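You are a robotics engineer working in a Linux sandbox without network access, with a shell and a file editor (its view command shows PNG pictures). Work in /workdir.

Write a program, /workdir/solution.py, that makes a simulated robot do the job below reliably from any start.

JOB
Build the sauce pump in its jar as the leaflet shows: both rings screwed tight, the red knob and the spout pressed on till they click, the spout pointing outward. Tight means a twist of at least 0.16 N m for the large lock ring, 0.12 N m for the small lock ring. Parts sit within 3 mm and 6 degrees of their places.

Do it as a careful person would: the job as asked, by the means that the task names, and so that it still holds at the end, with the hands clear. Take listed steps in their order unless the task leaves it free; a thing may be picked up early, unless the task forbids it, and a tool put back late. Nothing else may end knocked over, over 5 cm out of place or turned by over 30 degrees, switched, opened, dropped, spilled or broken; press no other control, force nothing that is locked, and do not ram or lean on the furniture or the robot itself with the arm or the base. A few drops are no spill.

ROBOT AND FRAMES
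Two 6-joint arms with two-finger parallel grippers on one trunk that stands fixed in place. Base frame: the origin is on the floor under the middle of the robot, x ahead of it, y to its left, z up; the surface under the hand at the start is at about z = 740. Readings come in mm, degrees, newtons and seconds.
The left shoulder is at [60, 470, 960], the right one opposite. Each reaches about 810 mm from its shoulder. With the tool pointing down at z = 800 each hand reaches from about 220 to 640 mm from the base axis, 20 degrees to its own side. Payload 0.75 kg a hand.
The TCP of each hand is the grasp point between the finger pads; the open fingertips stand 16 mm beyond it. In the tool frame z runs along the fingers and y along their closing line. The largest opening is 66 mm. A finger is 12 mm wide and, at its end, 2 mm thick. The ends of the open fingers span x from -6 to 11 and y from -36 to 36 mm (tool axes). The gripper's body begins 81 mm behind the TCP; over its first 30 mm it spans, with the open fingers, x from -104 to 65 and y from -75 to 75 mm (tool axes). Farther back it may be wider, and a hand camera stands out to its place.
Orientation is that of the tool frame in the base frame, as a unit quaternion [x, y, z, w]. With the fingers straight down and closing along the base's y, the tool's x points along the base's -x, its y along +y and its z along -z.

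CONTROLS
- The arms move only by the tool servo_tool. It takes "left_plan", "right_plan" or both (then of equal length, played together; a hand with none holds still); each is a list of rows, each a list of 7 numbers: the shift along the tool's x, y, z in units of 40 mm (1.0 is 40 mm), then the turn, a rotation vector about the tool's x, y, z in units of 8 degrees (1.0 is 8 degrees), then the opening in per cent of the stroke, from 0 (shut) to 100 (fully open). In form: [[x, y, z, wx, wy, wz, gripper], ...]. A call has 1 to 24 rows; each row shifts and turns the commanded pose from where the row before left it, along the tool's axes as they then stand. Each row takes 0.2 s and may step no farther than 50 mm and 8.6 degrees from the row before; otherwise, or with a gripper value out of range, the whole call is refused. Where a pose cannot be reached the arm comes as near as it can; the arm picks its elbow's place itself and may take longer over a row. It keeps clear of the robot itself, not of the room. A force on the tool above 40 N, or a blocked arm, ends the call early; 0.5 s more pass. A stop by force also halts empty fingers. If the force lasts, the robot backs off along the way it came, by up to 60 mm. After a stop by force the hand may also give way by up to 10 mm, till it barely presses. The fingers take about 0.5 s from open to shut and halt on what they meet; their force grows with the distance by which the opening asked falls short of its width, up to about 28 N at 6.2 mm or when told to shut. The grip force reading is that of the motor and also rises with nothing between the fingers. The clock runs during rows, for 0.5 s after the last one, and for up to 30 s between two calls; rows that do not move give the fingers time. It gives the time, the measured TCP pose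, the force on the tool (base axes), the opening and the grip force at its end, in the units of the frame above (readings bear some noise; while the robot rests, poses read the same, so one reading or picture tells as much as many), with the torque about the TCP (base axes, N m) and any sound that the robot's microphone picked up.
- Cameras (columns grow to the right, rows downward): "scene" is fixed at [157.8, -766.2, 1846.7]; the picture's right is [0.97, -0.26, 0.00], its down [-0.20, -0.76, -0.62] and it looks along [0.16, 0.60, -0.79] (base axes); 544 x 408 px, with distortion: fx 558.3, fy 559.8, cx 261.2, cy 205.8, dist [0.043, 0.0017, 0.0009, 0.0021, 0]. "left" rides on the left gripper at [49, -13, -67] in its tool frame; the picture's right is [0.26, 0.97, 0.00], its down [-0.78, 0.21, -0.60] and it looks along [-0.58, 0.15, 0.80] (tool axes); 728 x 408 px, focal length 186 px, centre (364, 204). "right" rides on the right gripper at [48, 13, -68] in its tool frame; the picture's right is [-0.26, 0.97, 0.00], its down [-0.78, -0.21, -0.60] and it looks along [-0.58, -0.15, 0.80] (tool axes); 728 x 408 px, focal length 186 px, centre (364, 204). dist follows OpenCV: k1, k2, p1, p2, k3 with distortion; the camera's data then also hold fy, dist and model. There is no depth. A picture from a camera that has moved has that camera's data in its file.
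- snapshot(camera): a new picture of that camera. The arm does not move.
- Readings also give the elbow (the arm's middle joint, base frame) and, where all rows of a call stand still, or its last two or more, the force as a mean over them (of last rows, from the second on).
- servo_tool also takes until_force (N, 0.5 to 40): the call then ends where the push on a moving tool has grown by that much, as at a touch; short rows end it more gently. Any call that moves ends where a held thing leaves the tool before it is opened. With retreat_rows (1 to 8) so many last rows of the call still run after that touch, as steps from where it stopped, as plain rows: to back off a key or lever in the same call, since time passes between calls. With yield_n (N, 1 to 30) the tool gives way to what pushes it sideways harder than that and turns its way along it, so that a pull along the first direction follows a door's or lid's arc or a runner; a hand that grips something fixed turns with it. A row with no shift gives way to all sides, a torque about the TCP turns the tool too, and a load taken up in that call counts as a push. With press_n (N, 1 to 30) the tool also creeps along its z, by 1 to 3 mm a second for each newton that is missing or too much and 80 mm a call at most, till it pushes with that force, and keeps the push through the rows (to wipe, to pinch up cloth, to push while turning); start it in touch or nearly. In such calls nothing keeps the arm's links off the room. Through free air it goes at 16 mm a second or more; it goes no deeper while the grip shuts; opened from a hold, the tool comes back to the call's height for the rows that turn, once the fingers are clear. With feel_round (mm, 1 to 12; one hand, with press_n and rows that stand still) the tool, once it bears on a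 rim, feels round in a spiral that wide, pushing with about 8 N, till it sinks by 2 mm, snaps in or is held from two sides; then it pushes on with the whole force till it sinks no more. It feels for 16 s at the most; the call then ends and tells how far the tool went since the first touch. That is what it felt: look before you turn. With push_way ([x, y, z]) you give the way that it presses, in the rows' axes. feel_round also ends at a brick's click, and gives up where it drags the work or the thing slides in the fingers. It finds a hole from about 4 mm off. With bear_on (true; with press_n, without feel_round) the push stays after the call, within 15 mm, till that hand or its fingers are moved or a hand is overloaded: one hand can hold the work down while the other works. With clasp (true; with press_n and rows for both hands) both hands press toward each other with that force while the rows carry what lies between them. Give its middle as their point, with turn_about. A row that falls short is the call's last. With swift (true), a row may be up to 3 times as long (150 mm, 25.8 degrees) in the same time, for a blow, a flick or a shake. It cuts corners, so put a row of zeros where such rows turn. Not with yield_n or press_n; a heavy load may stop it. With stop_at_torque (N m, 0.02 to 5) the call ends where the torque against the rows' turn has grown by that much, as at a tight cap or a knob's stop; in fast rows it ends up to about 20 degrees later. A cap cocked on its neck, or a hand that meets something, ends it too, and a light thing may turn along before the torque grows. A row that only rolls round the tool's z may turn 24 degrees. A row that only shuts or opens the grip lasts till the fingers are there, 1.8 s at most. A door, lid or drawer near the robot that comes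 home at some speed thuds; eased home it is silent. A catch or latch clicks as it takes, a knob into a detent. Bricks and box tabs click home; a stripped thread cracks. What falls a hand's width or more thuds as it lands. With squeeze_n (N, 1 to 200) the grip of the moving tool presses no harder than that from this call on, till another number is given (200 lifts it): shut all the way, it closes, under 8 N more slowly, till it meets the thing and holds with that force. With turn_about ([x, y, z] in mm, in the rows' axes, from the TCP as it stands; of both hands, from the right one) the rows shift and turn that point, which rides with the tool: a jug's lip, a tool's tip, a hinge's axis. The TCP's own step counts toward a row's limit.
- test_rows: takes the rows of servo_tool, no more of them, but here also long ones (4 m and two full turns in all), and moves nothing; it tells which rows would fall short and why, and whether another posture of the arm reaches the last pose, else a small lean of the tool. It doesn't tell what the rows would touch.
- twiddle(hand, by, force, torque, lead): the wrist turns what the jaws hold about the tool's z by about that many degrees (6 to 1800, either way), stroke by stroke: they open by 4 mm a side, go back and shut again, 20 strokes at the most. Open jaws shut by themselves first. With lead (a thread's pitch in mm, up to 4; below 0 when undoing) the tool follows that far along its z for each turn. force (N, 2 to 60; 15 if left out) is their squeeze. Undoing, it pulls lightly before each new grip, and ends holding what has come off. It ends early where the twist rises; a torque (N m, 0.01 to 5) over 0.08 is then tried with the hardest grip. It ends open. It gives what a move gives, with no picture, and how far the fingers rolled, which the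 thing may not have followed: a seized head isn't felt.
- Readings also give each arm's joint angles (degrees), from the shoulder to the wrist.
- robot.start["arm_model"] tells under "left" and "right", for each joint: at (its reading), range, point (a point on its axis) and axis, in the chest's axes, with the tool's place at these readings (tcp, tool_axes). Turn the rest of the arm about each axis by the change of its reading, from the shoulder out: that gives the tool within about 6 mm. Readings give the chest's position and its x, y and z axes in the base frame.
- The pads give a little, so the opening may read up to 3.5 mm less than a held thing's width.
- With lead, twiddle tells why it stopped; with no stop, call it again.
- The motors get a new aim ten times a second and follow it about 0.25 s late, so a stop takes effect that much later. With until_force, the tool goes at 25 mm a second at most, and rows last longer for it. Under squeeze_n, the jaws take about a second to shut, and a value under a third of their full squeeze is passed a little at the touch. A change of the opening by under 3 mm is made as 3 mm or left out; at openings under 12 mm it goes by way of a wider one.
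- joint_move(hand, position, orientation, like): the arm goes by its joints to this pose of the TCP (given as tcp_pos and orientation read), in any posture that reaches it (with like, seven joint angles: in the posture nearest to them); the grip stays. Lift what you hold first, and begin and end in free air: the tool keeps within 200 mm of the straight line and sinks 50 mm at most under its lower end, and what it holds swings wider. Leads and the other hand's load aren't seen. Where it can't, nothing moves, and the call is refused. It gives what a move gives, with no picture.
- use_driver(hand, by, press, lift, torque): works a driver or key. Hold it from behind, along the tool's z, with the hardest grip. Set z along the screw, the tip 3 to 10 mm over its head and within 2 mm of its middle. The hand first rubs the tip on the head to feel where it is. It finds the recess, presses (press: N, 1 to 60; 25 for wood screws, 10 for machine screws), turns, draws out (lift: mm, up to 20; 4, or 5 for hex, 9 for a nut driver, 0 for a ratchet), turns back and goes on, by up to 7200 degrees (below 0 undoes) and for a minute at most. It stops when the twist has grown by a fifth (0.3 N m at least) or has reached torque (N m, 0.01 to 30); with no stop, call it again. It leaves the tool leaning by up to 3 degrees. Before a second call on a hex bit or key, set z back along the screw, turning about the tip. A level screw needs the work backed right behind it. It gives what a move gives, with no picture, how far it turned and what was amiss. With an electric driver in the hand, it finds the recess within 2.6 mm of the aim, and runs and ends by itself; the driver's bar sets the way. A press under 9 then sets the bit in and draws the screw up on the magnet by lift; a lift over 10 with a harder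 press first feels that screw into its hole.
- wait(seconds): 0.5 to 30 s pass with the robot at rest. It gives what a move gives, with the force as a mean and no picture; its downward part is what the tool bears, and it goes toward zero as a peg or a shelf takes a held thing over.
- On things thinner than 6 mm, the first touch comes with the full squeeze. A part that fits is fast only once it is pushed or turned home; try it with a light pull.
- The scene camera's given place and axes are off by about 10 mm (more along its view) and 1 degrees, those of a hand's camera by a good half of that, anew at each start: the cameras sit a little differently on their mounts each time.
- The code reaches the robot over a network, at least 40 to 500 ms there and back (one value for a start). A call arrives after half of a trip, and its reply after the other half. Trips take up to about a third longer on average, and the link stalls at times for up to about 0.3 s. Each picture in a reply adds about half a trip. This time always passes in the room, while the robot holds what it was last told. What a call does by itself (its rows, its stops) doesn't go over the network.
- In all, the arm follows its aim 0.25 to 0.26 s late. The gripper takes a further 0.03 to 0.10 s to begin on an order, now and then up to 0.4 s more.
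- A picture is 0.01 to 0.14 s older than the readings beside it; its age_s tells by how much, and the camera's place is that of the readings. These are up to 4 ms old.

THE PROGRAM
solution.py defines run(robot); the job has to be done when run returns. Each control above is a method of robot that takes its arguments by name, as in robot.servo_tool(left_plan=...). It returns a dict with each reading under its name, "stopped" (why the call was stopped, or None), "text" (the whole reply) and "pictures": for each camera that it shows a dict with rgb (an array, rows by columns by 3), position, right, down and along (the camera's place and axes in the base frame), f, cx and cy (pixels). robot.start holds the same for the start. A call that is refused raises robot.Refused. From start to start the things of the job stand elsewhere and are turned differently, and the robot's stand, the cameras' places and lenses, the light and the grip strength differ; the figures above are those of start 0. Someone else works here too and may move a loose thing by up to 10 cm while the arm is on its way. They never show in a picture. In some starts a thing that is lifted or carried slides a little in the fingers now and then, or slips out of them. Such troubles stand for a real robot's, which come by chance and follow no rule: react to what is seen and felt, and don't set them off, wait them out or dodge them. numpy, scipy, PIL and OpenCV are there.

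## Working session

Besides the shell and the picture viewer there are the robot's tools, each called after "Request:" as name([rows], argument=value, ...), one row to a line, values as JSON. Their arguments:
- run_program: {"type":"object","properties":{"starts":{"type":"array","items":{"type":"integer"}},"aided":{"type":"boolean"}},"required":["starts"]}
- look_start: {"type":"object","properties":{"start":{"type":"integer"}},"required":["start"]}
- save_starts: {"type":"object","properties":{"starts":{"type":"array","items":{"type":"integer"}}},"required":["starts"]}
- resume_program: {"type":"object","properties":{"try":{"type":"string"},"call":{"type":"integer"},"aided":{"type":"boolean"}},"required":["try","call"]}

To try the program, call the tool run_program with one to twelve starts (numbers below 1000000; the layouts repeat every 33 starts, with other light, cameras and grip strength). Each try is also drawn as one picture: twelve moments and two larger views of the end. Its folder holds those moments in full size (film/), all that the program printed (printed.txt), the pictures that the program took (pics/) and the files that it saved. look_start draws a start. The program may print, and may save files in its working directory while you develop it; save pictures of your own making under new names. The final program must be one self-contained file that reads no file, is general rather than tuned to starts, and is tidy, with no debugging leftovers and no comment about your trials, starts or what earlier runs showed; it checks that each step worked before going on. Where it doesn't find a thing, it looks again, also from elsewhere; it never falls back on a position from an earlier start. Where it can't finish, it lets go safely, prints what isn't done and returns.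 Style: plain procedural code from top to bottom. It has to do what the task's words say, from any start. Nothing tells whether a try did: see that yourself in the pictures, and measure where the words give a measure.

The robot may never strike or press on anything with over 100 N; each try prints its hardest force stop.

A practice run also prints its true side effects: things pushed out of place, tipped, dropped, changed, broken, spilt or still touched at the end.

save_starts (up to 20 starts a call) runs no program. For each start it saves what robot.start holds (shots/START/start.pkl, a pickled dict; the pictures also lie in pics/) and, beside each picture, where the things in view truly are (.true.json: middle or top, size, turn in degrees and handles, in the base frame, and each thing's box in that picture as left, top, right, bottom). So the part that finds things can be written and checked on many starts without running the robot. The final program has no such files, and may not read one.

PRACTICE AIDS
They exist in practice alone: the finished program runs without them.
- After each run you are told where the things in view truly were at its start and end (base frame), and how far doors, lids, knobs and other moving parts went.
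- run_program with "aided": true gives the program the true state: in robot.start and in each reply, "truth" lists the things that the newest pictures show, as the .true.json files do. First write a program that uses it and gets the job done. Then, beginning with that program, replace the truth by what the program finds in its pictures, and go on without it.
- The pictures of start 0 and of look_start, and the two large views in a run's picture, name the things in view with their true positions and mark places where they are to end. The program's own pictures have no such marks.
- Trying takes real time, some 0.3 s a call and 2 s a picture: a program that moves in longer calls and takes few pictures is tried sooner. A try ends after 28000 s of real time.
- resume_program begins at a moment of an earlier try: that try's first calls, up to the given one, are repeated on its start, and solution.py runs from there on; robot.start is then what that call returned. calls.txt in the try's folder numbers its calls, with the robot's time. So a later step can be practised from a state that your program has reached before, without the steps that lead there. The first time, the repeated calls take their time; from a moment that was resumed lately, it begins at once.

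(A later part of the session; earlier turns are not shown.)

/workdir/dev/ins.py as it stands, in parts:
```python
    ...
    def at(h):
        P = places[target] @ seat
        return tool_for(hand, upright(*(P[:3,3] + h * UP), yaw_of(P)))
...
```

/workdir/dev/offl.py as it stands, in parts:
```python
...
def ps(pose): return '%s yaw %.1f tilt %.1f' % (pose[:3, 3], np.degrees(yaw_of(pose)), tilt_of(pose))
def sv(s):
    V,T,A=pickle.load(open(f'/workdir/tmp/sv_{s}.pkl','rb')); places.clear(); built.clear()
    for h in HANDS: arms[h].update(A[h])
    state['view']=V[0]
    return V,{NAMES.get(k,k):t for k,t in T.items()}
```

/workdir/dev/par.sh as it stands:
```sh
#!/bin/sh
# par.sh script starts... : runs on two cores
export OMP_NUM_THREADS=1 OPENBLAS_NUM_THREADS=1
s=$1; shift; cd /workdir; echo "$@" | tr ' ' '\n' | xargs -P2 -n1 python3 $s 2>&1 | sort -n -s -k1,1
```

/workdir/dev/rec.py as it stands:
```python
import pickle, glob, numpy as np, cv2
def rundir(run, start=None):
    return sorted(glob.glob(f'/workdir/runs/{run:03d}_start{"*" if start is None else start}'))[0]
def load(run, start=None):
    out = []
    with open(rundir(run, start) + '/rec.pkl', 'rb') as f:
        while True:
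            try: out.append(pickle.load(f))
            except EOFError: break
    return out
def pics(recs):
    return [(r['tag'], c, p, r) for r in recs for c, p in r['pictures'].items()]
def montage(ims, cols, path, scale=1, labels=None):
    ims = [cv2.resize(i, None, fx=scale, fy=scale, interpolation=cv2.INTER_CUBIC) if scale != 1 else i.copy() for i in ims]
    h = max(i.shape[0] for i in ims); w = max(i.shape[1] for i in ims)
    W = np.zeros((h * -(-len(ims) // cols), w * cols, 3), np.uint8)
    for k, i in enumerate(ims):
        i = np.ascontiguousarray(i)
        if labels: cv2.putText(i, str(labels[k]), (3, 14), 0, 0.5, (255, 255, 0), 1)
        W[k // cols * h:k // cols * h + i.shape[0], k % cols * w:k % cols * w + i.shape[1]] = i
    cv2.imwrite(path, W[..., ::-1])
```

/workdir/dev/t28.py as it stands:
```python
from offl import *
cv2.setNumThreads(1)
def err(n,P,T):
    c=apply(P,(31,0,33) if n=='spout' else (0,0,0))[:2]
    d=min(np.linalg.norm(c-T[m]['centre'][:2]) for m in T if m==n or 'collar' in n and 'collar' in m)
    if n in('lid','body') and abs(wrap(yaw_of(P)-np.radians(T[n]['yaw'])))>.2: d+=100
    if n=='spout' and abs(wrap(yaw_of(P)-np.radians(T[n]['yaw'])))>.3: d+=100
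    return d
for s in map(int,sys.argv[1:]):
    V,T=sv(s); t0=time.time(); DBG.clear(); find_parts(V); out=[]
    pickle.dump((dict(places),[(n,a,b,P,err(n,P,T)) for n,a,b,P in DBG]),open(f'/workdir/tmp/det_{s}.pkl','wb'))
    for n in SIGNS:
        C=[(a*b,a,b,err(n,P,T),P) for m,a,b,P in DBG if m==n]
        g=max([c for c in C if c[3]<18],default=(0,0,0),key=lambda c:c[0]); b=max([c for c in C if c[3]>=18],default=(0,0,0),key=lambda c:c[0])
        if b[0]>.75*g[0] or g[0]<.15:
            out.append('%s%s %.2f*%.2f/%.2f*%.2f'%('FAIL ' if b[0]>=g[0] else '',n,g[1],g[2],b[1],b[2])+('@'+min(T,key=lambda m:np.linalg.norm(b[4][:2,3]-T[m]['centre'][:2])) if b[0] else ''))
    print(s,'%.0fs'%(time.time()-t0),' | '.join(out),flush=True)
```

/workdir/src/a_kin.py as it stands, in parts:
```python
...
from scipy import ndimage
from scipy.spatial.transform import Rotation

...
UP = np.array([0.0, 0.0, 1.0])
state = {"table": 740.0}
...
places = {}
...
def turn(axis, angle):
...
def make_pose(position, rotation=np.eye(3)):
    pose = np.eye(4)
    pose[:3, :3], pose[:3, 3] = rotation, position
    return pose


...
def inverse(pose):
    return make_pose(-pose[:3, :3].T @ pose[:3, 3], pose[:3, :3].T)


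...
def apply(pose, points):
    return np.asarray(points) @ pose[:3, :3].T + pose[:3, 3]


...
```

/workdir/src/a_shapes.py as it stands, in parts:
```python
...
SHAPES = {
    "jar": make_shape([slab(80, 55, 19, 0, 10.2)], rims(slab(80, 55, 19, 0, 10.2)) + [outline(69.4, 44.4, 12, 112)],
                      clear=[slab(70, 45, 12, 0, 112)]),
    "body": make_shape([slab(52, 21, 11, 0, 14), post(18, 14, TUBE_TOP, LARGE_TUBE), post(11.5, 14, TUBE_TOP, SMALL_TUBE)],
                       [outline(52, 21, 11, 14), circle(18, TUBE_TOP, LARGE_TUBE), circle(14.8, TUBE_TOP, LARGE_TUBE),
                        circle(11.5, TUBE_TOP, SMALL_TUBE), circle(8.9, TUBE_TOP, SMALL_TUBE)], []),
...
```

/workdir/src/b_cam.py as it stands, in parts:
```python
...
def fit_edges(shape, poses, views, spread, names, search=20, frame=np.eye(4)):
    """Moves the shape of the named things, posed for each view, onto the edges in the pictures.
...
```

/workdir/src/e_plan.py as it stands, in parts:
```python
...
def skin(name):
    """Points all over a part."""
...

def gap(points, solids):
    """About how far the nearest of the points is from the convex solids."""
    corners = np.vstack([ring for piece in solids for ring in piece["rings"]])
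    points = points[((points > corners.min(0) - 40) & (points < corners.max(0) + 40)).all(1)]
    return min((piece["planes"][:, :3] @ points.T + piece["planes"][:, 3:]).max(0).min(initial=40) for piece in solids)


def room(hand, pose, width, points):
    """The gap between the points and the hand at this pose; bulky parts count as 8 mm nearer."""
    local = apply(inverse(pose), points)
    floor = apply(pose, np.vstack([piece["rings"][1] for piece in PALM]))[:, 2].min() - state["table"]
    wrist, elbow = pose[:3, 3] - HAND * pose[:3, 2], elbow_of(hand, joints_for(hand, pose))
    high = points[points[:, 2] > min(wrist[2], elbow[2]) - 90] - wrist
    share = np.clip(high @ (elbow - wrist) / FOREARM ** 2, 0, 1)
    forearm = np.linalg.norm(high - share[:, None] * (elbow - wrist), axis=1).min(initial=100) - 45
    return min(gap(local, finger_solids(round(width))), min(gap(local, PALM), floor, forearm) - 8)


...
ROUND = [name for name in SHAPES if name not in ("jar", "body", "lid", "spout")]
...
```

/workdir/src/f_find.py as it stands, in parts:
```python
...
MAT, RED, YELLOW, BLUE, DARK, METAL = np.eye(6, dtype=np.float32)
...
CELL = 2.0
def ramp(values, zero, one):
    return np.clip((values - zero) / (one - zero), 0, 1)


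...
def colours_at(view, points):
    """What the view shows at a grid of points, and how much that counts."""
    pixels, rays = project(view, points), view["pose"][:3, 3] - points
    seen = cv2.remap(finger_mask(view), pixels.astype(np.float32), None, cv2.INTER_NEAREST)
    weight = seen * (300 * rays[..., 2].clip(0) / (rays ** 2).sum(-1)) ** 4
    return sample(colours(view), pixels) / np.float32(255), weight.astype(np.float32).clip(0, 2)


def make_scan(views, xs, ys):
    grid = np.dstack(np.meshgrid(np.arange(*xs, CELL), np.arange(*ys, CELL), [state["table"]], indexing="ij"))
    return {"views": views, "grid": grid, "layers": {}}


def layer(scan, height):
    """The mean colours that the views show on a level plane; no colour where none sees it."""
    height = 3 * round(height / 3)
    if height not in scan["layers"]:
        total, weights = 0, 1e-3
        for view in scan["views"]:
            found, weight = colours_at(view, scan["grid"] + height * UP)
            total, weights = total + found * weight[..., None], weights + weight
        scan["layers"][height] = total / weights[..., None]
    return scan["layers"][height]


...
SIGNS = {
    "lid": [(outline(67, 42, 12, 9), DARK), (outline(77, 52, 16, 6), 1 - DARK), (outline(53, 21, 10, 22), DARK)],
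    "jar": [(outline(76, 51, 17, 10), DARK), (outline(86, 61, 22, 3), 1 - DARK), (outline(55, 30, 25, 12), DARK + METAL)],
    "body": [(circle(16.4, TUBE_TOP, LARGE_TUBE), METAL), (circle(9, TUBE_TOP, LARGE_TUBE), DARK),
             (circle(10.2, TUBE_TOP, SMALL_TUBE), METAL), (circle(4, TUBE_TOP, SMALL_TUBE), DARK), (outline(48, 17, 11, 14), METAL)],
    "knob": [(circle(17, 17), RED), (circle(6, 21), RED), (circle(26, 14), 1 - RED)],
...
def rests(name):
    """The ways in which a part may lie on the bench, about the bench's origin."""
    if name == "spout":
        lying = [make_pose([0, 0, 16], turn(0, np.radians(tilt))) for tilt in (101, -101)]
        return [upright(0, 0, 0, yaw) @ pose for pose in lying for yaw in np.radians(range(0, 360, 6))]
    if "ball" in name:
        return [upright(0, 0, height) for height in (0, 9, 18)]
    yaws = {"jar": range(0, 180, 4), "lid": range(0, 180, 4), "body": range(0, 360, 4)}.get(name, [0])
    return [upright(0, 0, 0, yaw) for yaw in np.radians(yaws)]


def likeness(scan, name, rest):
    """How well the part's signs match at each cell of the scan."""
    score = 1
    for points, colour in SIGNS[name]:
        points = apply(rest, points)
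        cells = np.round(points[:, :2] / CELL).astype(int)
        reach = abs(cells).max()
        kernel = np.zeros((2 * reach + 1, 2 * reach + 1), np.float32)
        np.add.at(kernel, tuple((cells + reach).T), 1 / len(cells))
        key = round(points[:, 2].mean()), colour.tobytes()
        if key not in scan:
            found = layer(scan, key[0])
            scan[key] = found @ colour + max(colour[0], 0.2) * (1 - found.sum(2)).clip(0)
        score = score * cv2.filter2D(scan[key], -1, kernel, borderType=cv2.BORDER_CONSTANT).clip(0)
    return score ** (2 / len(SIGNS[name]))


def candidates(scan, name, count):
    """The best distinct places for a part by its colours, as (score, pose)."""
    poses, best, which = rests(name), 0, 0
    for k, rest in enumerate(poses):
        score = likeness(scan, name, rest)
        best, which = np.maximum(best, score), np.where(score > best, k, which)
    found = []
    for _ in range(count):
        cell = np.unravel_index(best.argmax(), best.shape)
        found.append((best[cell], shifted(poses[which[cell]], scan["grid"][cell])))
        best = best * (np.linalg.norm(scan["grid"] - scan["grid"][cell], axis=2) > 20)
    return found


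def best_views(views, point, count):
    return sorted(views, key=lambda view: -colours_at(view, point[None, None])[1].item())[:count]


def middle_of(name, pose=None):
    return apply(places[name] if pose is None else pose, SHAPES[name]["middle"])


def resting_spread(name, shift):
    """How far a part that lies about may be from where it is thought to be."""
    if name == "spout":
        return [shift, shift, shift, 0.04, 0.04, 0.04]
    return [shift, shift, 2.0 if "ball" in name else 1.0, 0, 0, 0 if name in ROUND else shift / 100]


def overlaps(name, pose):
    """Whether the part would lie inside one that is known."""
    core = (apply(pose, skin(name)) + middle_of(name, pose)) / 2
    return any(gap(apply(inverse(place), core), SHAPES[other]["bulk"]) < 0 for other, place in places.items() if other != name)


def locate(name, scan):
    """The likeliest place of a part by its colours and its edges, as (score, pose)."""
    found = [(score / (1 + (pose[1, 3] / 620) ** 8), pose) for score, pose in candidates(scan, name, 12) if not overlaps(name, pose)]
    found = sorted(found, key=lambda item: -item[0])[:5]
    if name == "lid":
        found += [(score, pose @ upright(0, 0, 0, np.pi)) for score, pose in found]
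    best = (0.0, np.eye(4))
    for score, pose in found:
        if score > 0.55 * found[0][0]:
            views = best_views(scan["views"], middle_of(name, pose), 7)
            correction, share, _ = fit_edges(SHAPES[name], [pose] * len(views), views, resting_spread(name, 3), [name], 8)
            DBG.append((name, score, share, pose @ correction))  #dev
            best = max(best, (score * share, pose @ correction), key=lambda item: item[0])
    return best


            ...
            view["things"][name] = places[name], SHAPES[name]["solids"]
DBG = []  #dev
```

View /workdir/tmp/o.png

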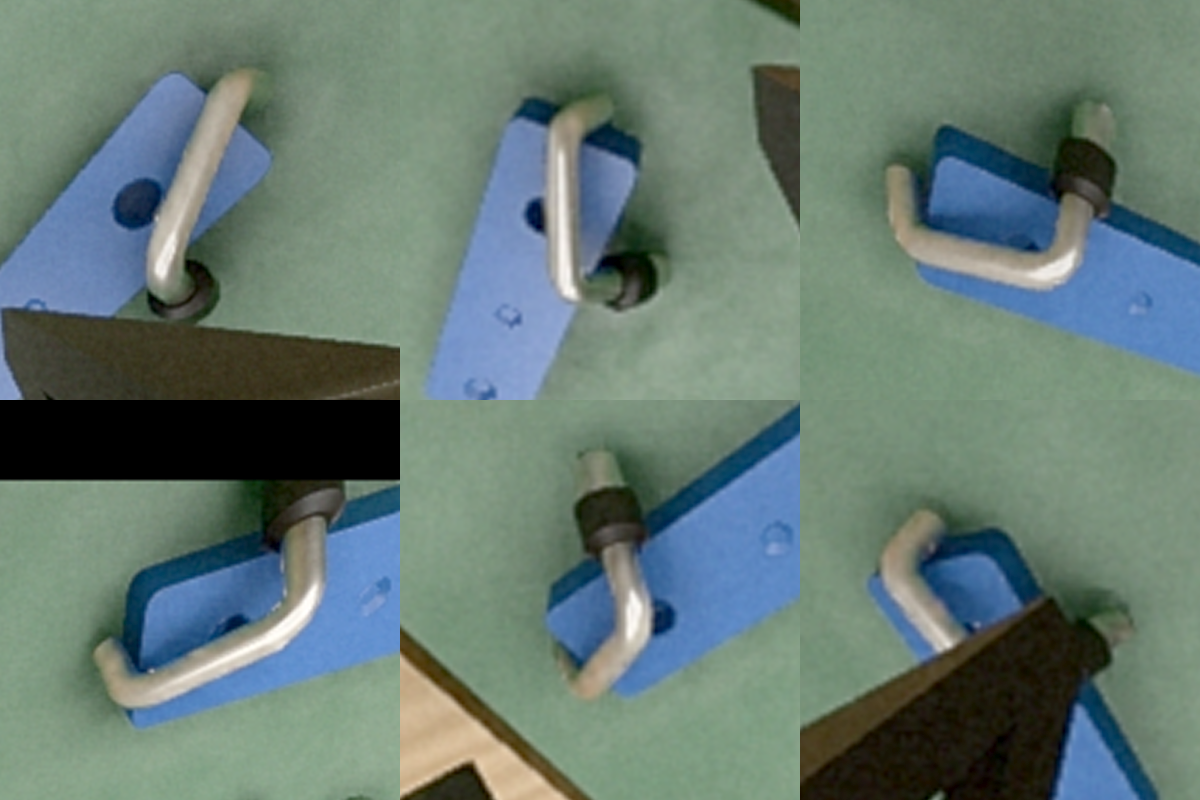

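```bash
cd /workdir && python3 - <<'E'
s=open('src/f_find.py').read()
a=s.index('def likeness'); b=s.index('def candidates')
s=s[:a]+'''def likeness(scan, name, rest):
    """How well the part's signs match at each cell of the scan."""
    score, (rows, columns) = 1, scan["grid"].shape[:2]
    for points, colour in SIGNS[name]:
        total, points = np.zeros((rows, columns), np.float32), points[:: 1 + len(points) // 24]
        for x, y, z in np.round(apply(rest, points) / [CELL, CELL, 3]).astype(int):
            key = max(z, 0), colour.tobytes()
            if key not in scan:
                found = layer(scan, 3 * key[0])
                scan[key] = np.pad(found @ colour + max(colour[0], 0.2) * (1 - found.sum(2)).clip(0), 70, "edge")
            total += scan[key][70 + x:, 70 + y:][:rows, :columns]
        score = score * total / len(points)
    return score ** (2 / len(SIGNS[name]))


'''+s[b:]
s=s.replace('''        lying = [make_pose([0, 0, 16], turn(0, np.radians(tilt))) for tilt in (101, -101)]
''','''        lying = [make_pose([0, 0, 16], turn(0, np.radians(tilt))) for tilt in (101, -101)]
        lying += [make_pose([0, 0, 6], turn(0, np.radians(tilt)) @ turn(1, 0.5)) for tilt in (45, 65, -45, -65)]
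''')
s=s.replace('''    height = 3 * round(height / 3)
''','')
s=s.replace('''def make_scan(views, xs, ys):
    grid = np.dstack(np.meshgrid(np.arange(*xs, CELL), np.arange(*ys, CELL), [state["table"]], indexing="ij"))''','''def make_scan(views, xs, ys, cell=CELL):
    grid = np.dstack(np.meshgrid(np.arange(*xs, cell), np.arange(*ys, cell), [state["table"]], indexing="ij"))''')
s=s.replace("return [shift, shift, shift, 0.04, 0.04, 0.04]","return [shift, shift, shift] + [shift / 40] * 3")
open('src/f_find.py','w').write(s)
E
dev/par.sh dev/t28.py 110 102
cat > dev/t30.py <<'E'
from offl import *
cv2.setNumThreads(1)
for s in (110,102):
    V,T=sv(s); pl=pickle.load(open(f'/workdir/tmp/det_{s}.pkl','rb'))[0]
    print(s,{n:(apply(P,(31,0,33) if n=='spout' else (0,0,0))[:2]-T[n]['centre'][:2]).round().tolist() for n,P in pl.items()}); print(pl['spout'])
ims=[]
for s in (99,104,110):
    V,T=sv(s); sc=make_scan(V,(150,850),(-600,680),4)
    for h in (3,30,70,120):
        L=layer(sc,h); pal=np.float32([[0,140,0],[255,0,0],[255,255,0],[0,0,255],[0,0,0],[255,255,255]])
        ims.append((L@pal+(1-L.sum(2))[...,None].clip(0)*[150,100,150]).clip(0,255).astype(np.uint8)[::-1,::-1])
montage(ims,3,'/workdir/tmp/o.png',scale=1.6)
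E
python3 dev/t30.py
```

```text
102 17s lid 0.81*0.50/0.81*0.39@lid
110 17s lid 0.87*0.59/0.87*0.44@lid | FAIL spout 0.00*0.00/0.52*0.21@small ring
110 {'lid': [2.0, -3.0], 'jar': [-1.0, -2.0], 'body': [1.0, -5.0], 'knob': [1.0, -3.0], 'rod': [3.0, -5.0], 'bush': [2.0, -3.0], 'first collar': [-2.0, -1.0], 'second collar': [-0.0, -1.0], 'spout': [233.0, 140.0], 'large ring': [-3.0, -1.0], 'small ring': [-2.0, -5.0], 'spring': [3.0, -4.0], 'large ball': [0.0, -4.0], 'small ball': [-2.0, -4.0]}
[[  -0.03    0.08   -1.    776.66]
 [   1.      0.02   -0.02 -198.84]
 [   0.02   -1.     -0.08  760.72]
 [   0.      0.      0.      1.  ]]
102 {'lid': [8.0, 2.0], 'jar': [10.0, 5.0], 'body': [9.0, 5.0], 'knob': [13.0, 2.0], 'rod': [9.0, 4.0], 'bush': [7.0, 3.0], 'first collar': [10.0, 3.0], 'second collar': [10.0, 2.0], 'spout': [10.0, 2.0], 'large ring': [12.0, 3.0], 'small ring': [11.0, 3.0], 'spring': [8.0, 5.0], 'large ball': [12.0, 5.0], 'small ball': [12.0, 2.0]}
[[ -0.09  -0.19  -0.98 421.5 ]
 [ -1.     0.03   0.09 109.85]
 [  0.01   0.98  -0.19 755.14]
 [  0.     0.     0.     1.  ]]
```

View /workdir/tmp/o.png

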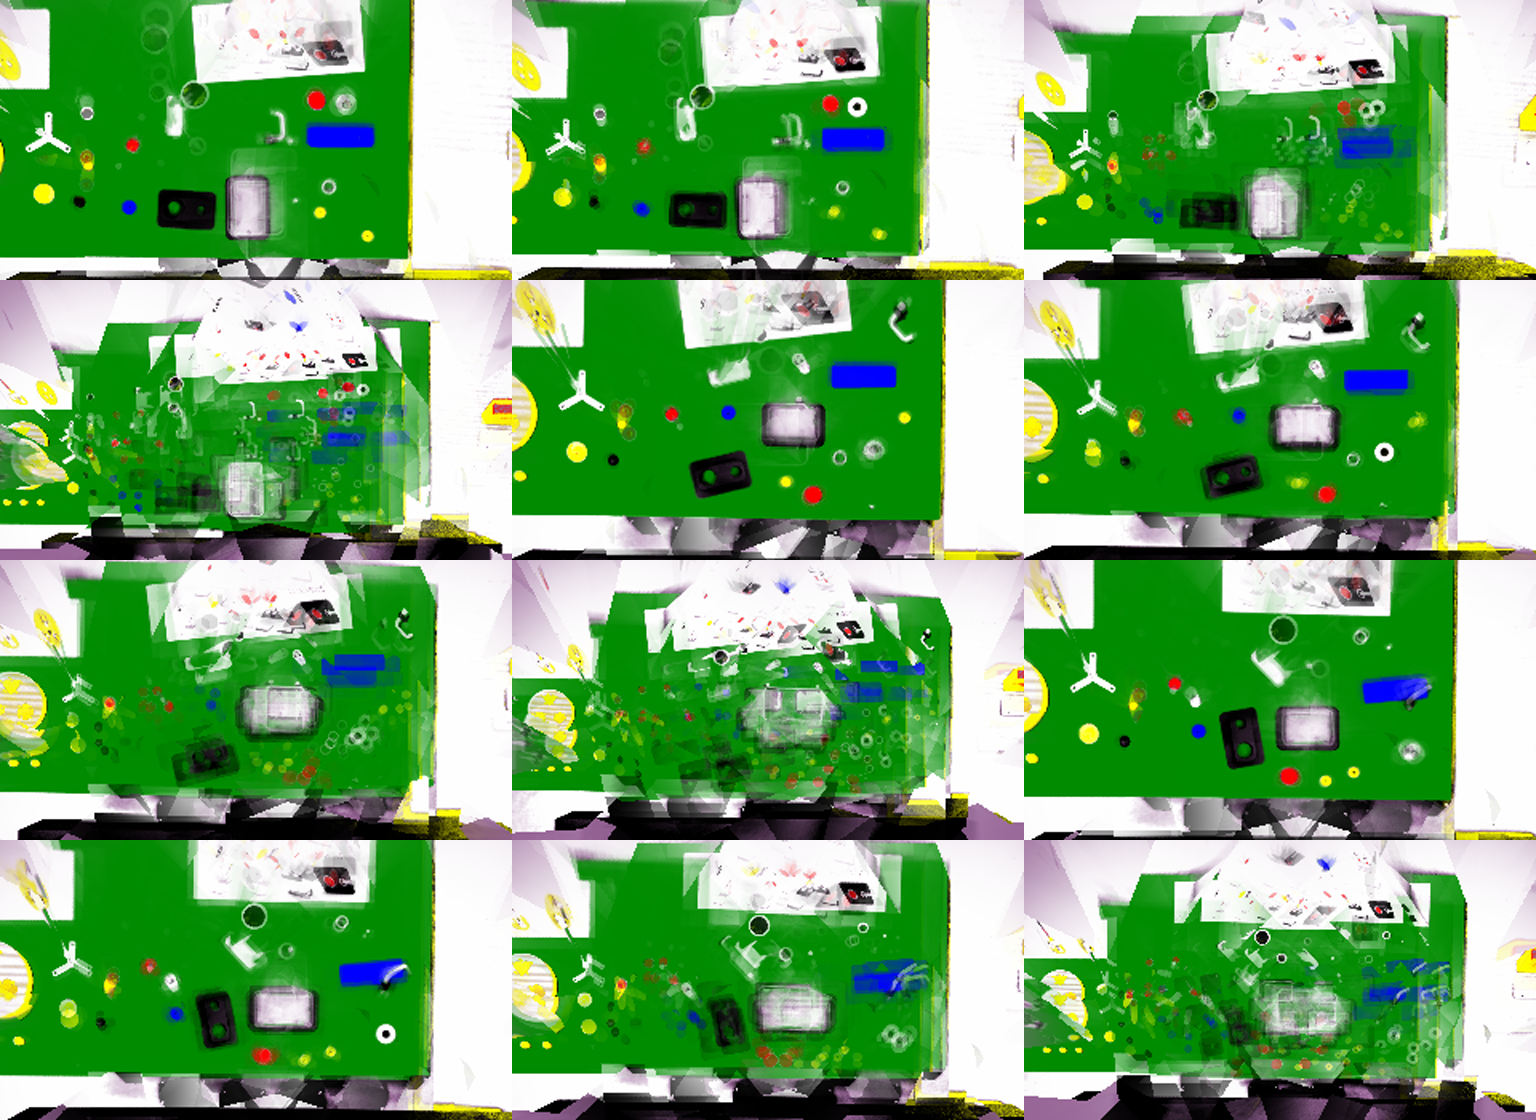

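```bash
cd /workdir && python3 - <<'E'
s=open('src/f_find.py').read()
s=s.replace("for tilt in (45, 65, -45, -65)]","for tilt in (25, 50, -25, -50)]")
s=s.replace('''DBG = []  #dev
''','''

def find_clutter(views):
    """Maps the mat, and the other things on it as points: space is free where pictures show mat through it."""
    scan = make_scan(views, (140, 900), (-640, 720), 4)
    grid = scan["grid"]
    mat = ndimage.binary_opening(layer(scan, 2)[..., 0] > 0.6, iterations=2)
    labels, _ = ndimage.label(mat)
    hull = cv2.convexHull(np.argwhere(labels == np.bincount(labels[mat]).argmax())[:, ::-1])
    bench = cv2.fillConvexPoly(np.zeros(mat.shape, np.uint8), hull, 1) > 0
    state["mat"] = cKDTree(grid[bench != ndimage.binary_dilation(bench)][:, :2])
    standing = ndimage.binary_erosion(bench, iterations=2)
    for name, pose in places.items():
        standing &= cKDTree(apply(pose, skin(name))[:, :2]).query(grid[..., :2])[0] > 11
        standing &= name in ROUND or depth_in(apply(inverse(pose), grid + 6 * UP), SHAPES[name]["bulk"]) < 0
    points = []
    for height in range(3, 270, 12):
        cells = grid[standing][None] + height * UP
        found = [colours_at(view, cells) for view in views] if standing.any() else []
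        free = sum((colour[0, :, 0] > 0.7) * (weight[0] > 0.002) for colour, weight in found)
        seen = sum(weight[0] > 0.002 for _, weight in found)
        standing[standing] = free <= 0.2 * seen
        if height == 3:
            standing = ndimage.binary_opening(standing)
        points.append(grid[standing] + height * UP)
    state["clutter"] = np.vstack(points)
DBG = []  #dev
''')
open('src/f_find.py','w').write(s)
k=open('src/a_kin.py').read()
k=k.replace("from scipy.spatial.transform","from scipy.spatial import cKDTree\nfrom scipy.spatial.transform")
open('src/a_kin.py','w').write(k)
e=open('src/e_plan.py').read()
a=e.index('def gap('); b=e.index('def room(')
e=e[:a]+'''def depth_in(points, solids):
    """About how deep each point lies in the convex solids; below 0 outside."""
    return np.max([-(points @ piece["planes"][:, :3].T + piece["planes"][:, 3]).max(-1) for piece in solids], 0)


def gap(points, solids):
    """About how far the nearest of the points is from the convex solids."""
    corners = np.vstack([ring for piece in solids for ring in piece["rings"]])
    points = points[((points > corners.min(0) - 40) & (points < corners.max(0) + 40)).all(1)]
    return -depth_in(points, solids).max(initial=-40)


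'''+e[b:]
open('src/e_plan.py','w').write(e)
E
dev/par.sh dev/t28.py 110 
cat > dev/t31.py <<'E'
from offl import *
cv2.setNumThreads(1)
ims=[]
for s in map(int,sys.argv[1:]):
    V,T=sv(s); places.update(pickle.load(open(f'/workdir/tmp/det_{s}.pkl','rb'))[0]); t0=time.time(); find_clutter(V); C=state['clutter']
    H=np.zeros((190,340)); np.maximum.at(H,(((C[:,0]-140)/4).round().astype(int),((C[:,1]+640)/4).round().astype(int)),C[:,2]-740)
    im=cv2.applyColorMap((H/200*255).clip(0,255).astype(np.uint8),cv2.COLORMAP_JET)[...,::-1].copy(); im[H==0]=0
    for n,P in places.items():
        q=apply(P,skin(n)); im[((q[:,0]-140)/4).round().astype(int),((q[:,1]+640)/4).round().astype(int)]=(120,120,120)
    m=state['mat'].data; im[((m[:,0]-140)/4).round().astype(int),((m[:,1]+640)/4).round().astype(int)]=(255,255,255)
    ims.append(im[::-1,::-1]); print(s,len(C),round(time.time()-t0,1))
montage(ims,3,'/workdir/tmp/o.png',scale=1.6,labels=sys.argv[1:])
E
python3 dev/t31.py 99 100 101 104 107 108 110 116 125
```

```text
110 19s lid 0.87*0.59/0.87*0.44@lid | FAIL spout 0.00*0.00/0.52*0.21@small ringTraceback (most recent call last):
  File "/workdir/dev/t31.py", line 5, in <module>
    V,T=sv(s); places.update(pickle.load(open(f'/workdir/tmp/det_{s}.pkl','rb'))[0]); t0=time.time(); find_clutter(V); C=state['clutter']
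                                                                                                      ~~~~~~~~~~~~^^^
  File "/workdir/src/f_find.py", line 184, in find_clutter
    found = [colours_at(view, cells) for view in views] if standing.any() else []
             ~~~~~~~~~~^^^^^^^^^^^^^
  File "/workdir/src/f_find.py", line 34, in colours_at
    seen = cv2.remap(finger_mask(view), pixels.astype(np.float32), None, cv2.INTER_NEAREST)
cv2.error: OpenCV(4.12.0) /io/opencv/modules/imgproc/src/imgwarp.cpp:1713: error: (-215:Assertion failed) dst.cols < SHRT_MAX && dst.rows < SHRT_MAX && src.cols < SHRT_MAX && src.rows < SHRT_MAX in function 'remap'
```

View /workdir/tmp/o.png

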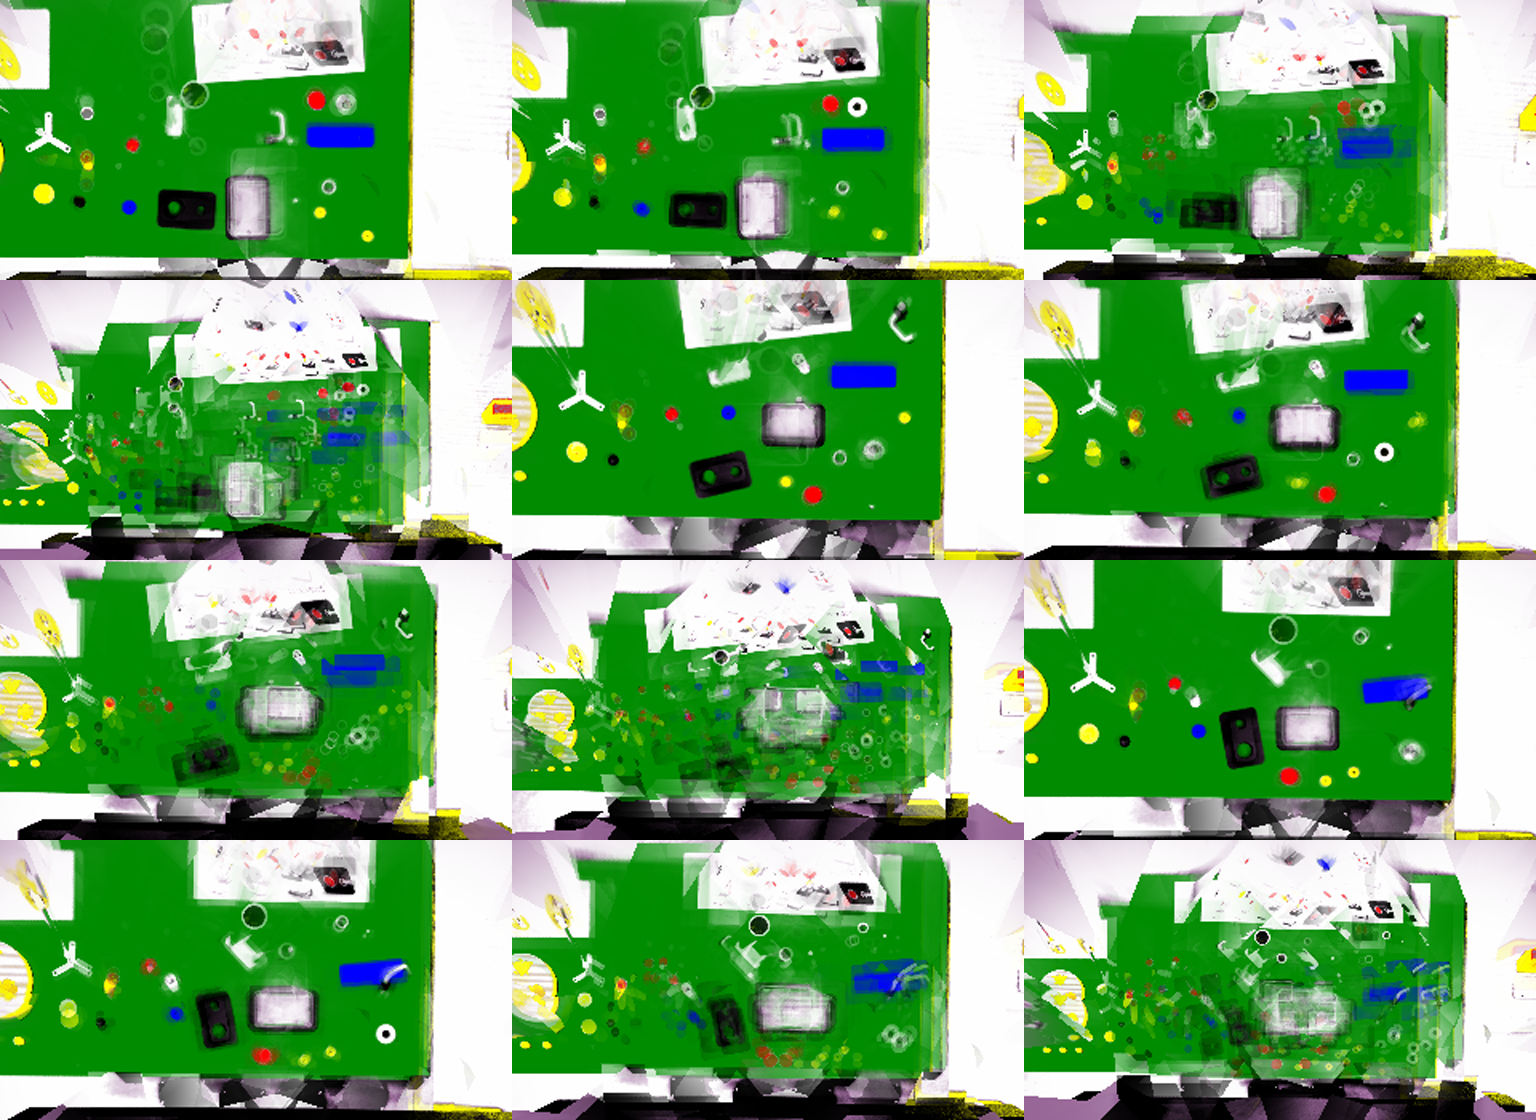

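```bash
cd /workdir && python3 - <<'E'
s=open('src/f_find.py').read()
s=s.replace('''        cells = grid[standing][None] + height * UP
        found = [colours_at(view, cells) for view in views] if standing.any() else []
        free = sum((colour[0, :, 0] > 0.7) * (weight[0] > 0.002) for colour, weight in found)
        seen = sum(weight[0] > 0.002 for _, weight in found)
        standing[standing] = free <= 0.2 * seen
''','''        found = [colours_at(view, grid + height * UP) for view in views]
        standing &= sum(((colour[..., 0] > 0.7) - 0.2) * (weight > 0.002) for colour, weight in found) <= 0
''')
open('src/f_find.py','w').write(s)
E
python3 dev/t31.py 99 100 101 104 107 108 110 116 125
cat > dev/t32.py <<'E'
from offl import *
V,T=sv(110); sc=make_scan(V,(440,600),(-400,-220))
for a,P in candidates(sc,'spout',4): 
    vs=best_views(V,middle_of('spout',P),7); c,sh,n=fit_edges(SHAPES['spout'],[P]*7,vs,resting_spread('spout',3),['spout'],8)
    print(a,apply(P,(31,0,33)),ps(P),P[2,:3],sh,ps(P@c),(P@c)[2,:3])
    for pts,col in SIGNS['spout']:
        q=apply(P@c,pts)[None]; f=[colours_at(v,q) for v in V]; print('   ',(sum(c_*w[...,None] for c_,w in f)/sum(w for c_,w in f)[...,None]).mean((0,1)))
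    break
E
python3 dev/t32.py
```

```text
99 156331 7.9
100 140421 6.6
101 96520 7.6
104 134836 6.2
107 159970 6.0
108 132562 8.4
110 136393 5.9
116 151643 6.6
125 157838 6.1
0.48429778 [ 505.96 -308.36  758.78] [ 470. -284.  746.] yaw -55.0 tilt 37.3 [-0.43 -0.42  0.8 ] 0.4071110046168493 [ 471.59 -284.84  743.67] yaw -58.5 tilt 36.3 [-0.41 -0.43  0.81]
    [0.09 0.   0.   0.   0.   0.78]
    [0.05 0.   0.   0.01 0.01 0.86]
    [0.24 0.   0.   0.47 0.05 0.22]
    [0.02 0.   0.   0.   0.97 0.  ]
    [0.15 0.   0.   0.   0.31 0.24]
```

```bash
cd /workdir && python3 - <<'E'
s=open('src/f_find.py').read()
s=s.replace('''    found = []
    for _ in range(count):
        cell =''','''    on_mat = ramp(ndimage.uniform_filter(1 - layer(scan, 3) @ METAL, int(200 / CELL)), 0.35, 0.6)
    found, best = [], best * on_mat / (1 + (scan["grid"][..., 1] / 620) ** 8)
    for _ in range(count):
        cell =''')
s=s.replace('''    found = [(score / (1 + (pose[1, 3] / 620) ** 8), pose) for score, pose in candidates(scan, name, 12) if not overlaps(name, pose)]
    found = sorted(found, key=lambda item: -item[0])[:5]
''','''    found = [(score, pose) for score, pose in candidates(scan, name, 12) if not overlaps(name, pose)][:5]
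''')
open('src/f_find.py','w').write(s)
E
dev/par.sh dev/t28.py 110 108
```

```text
108 22s lid 0.88*0.56/0.88*0.42@lid
110 22s lid 0.87*0.59/0.87*0.44@lid
```

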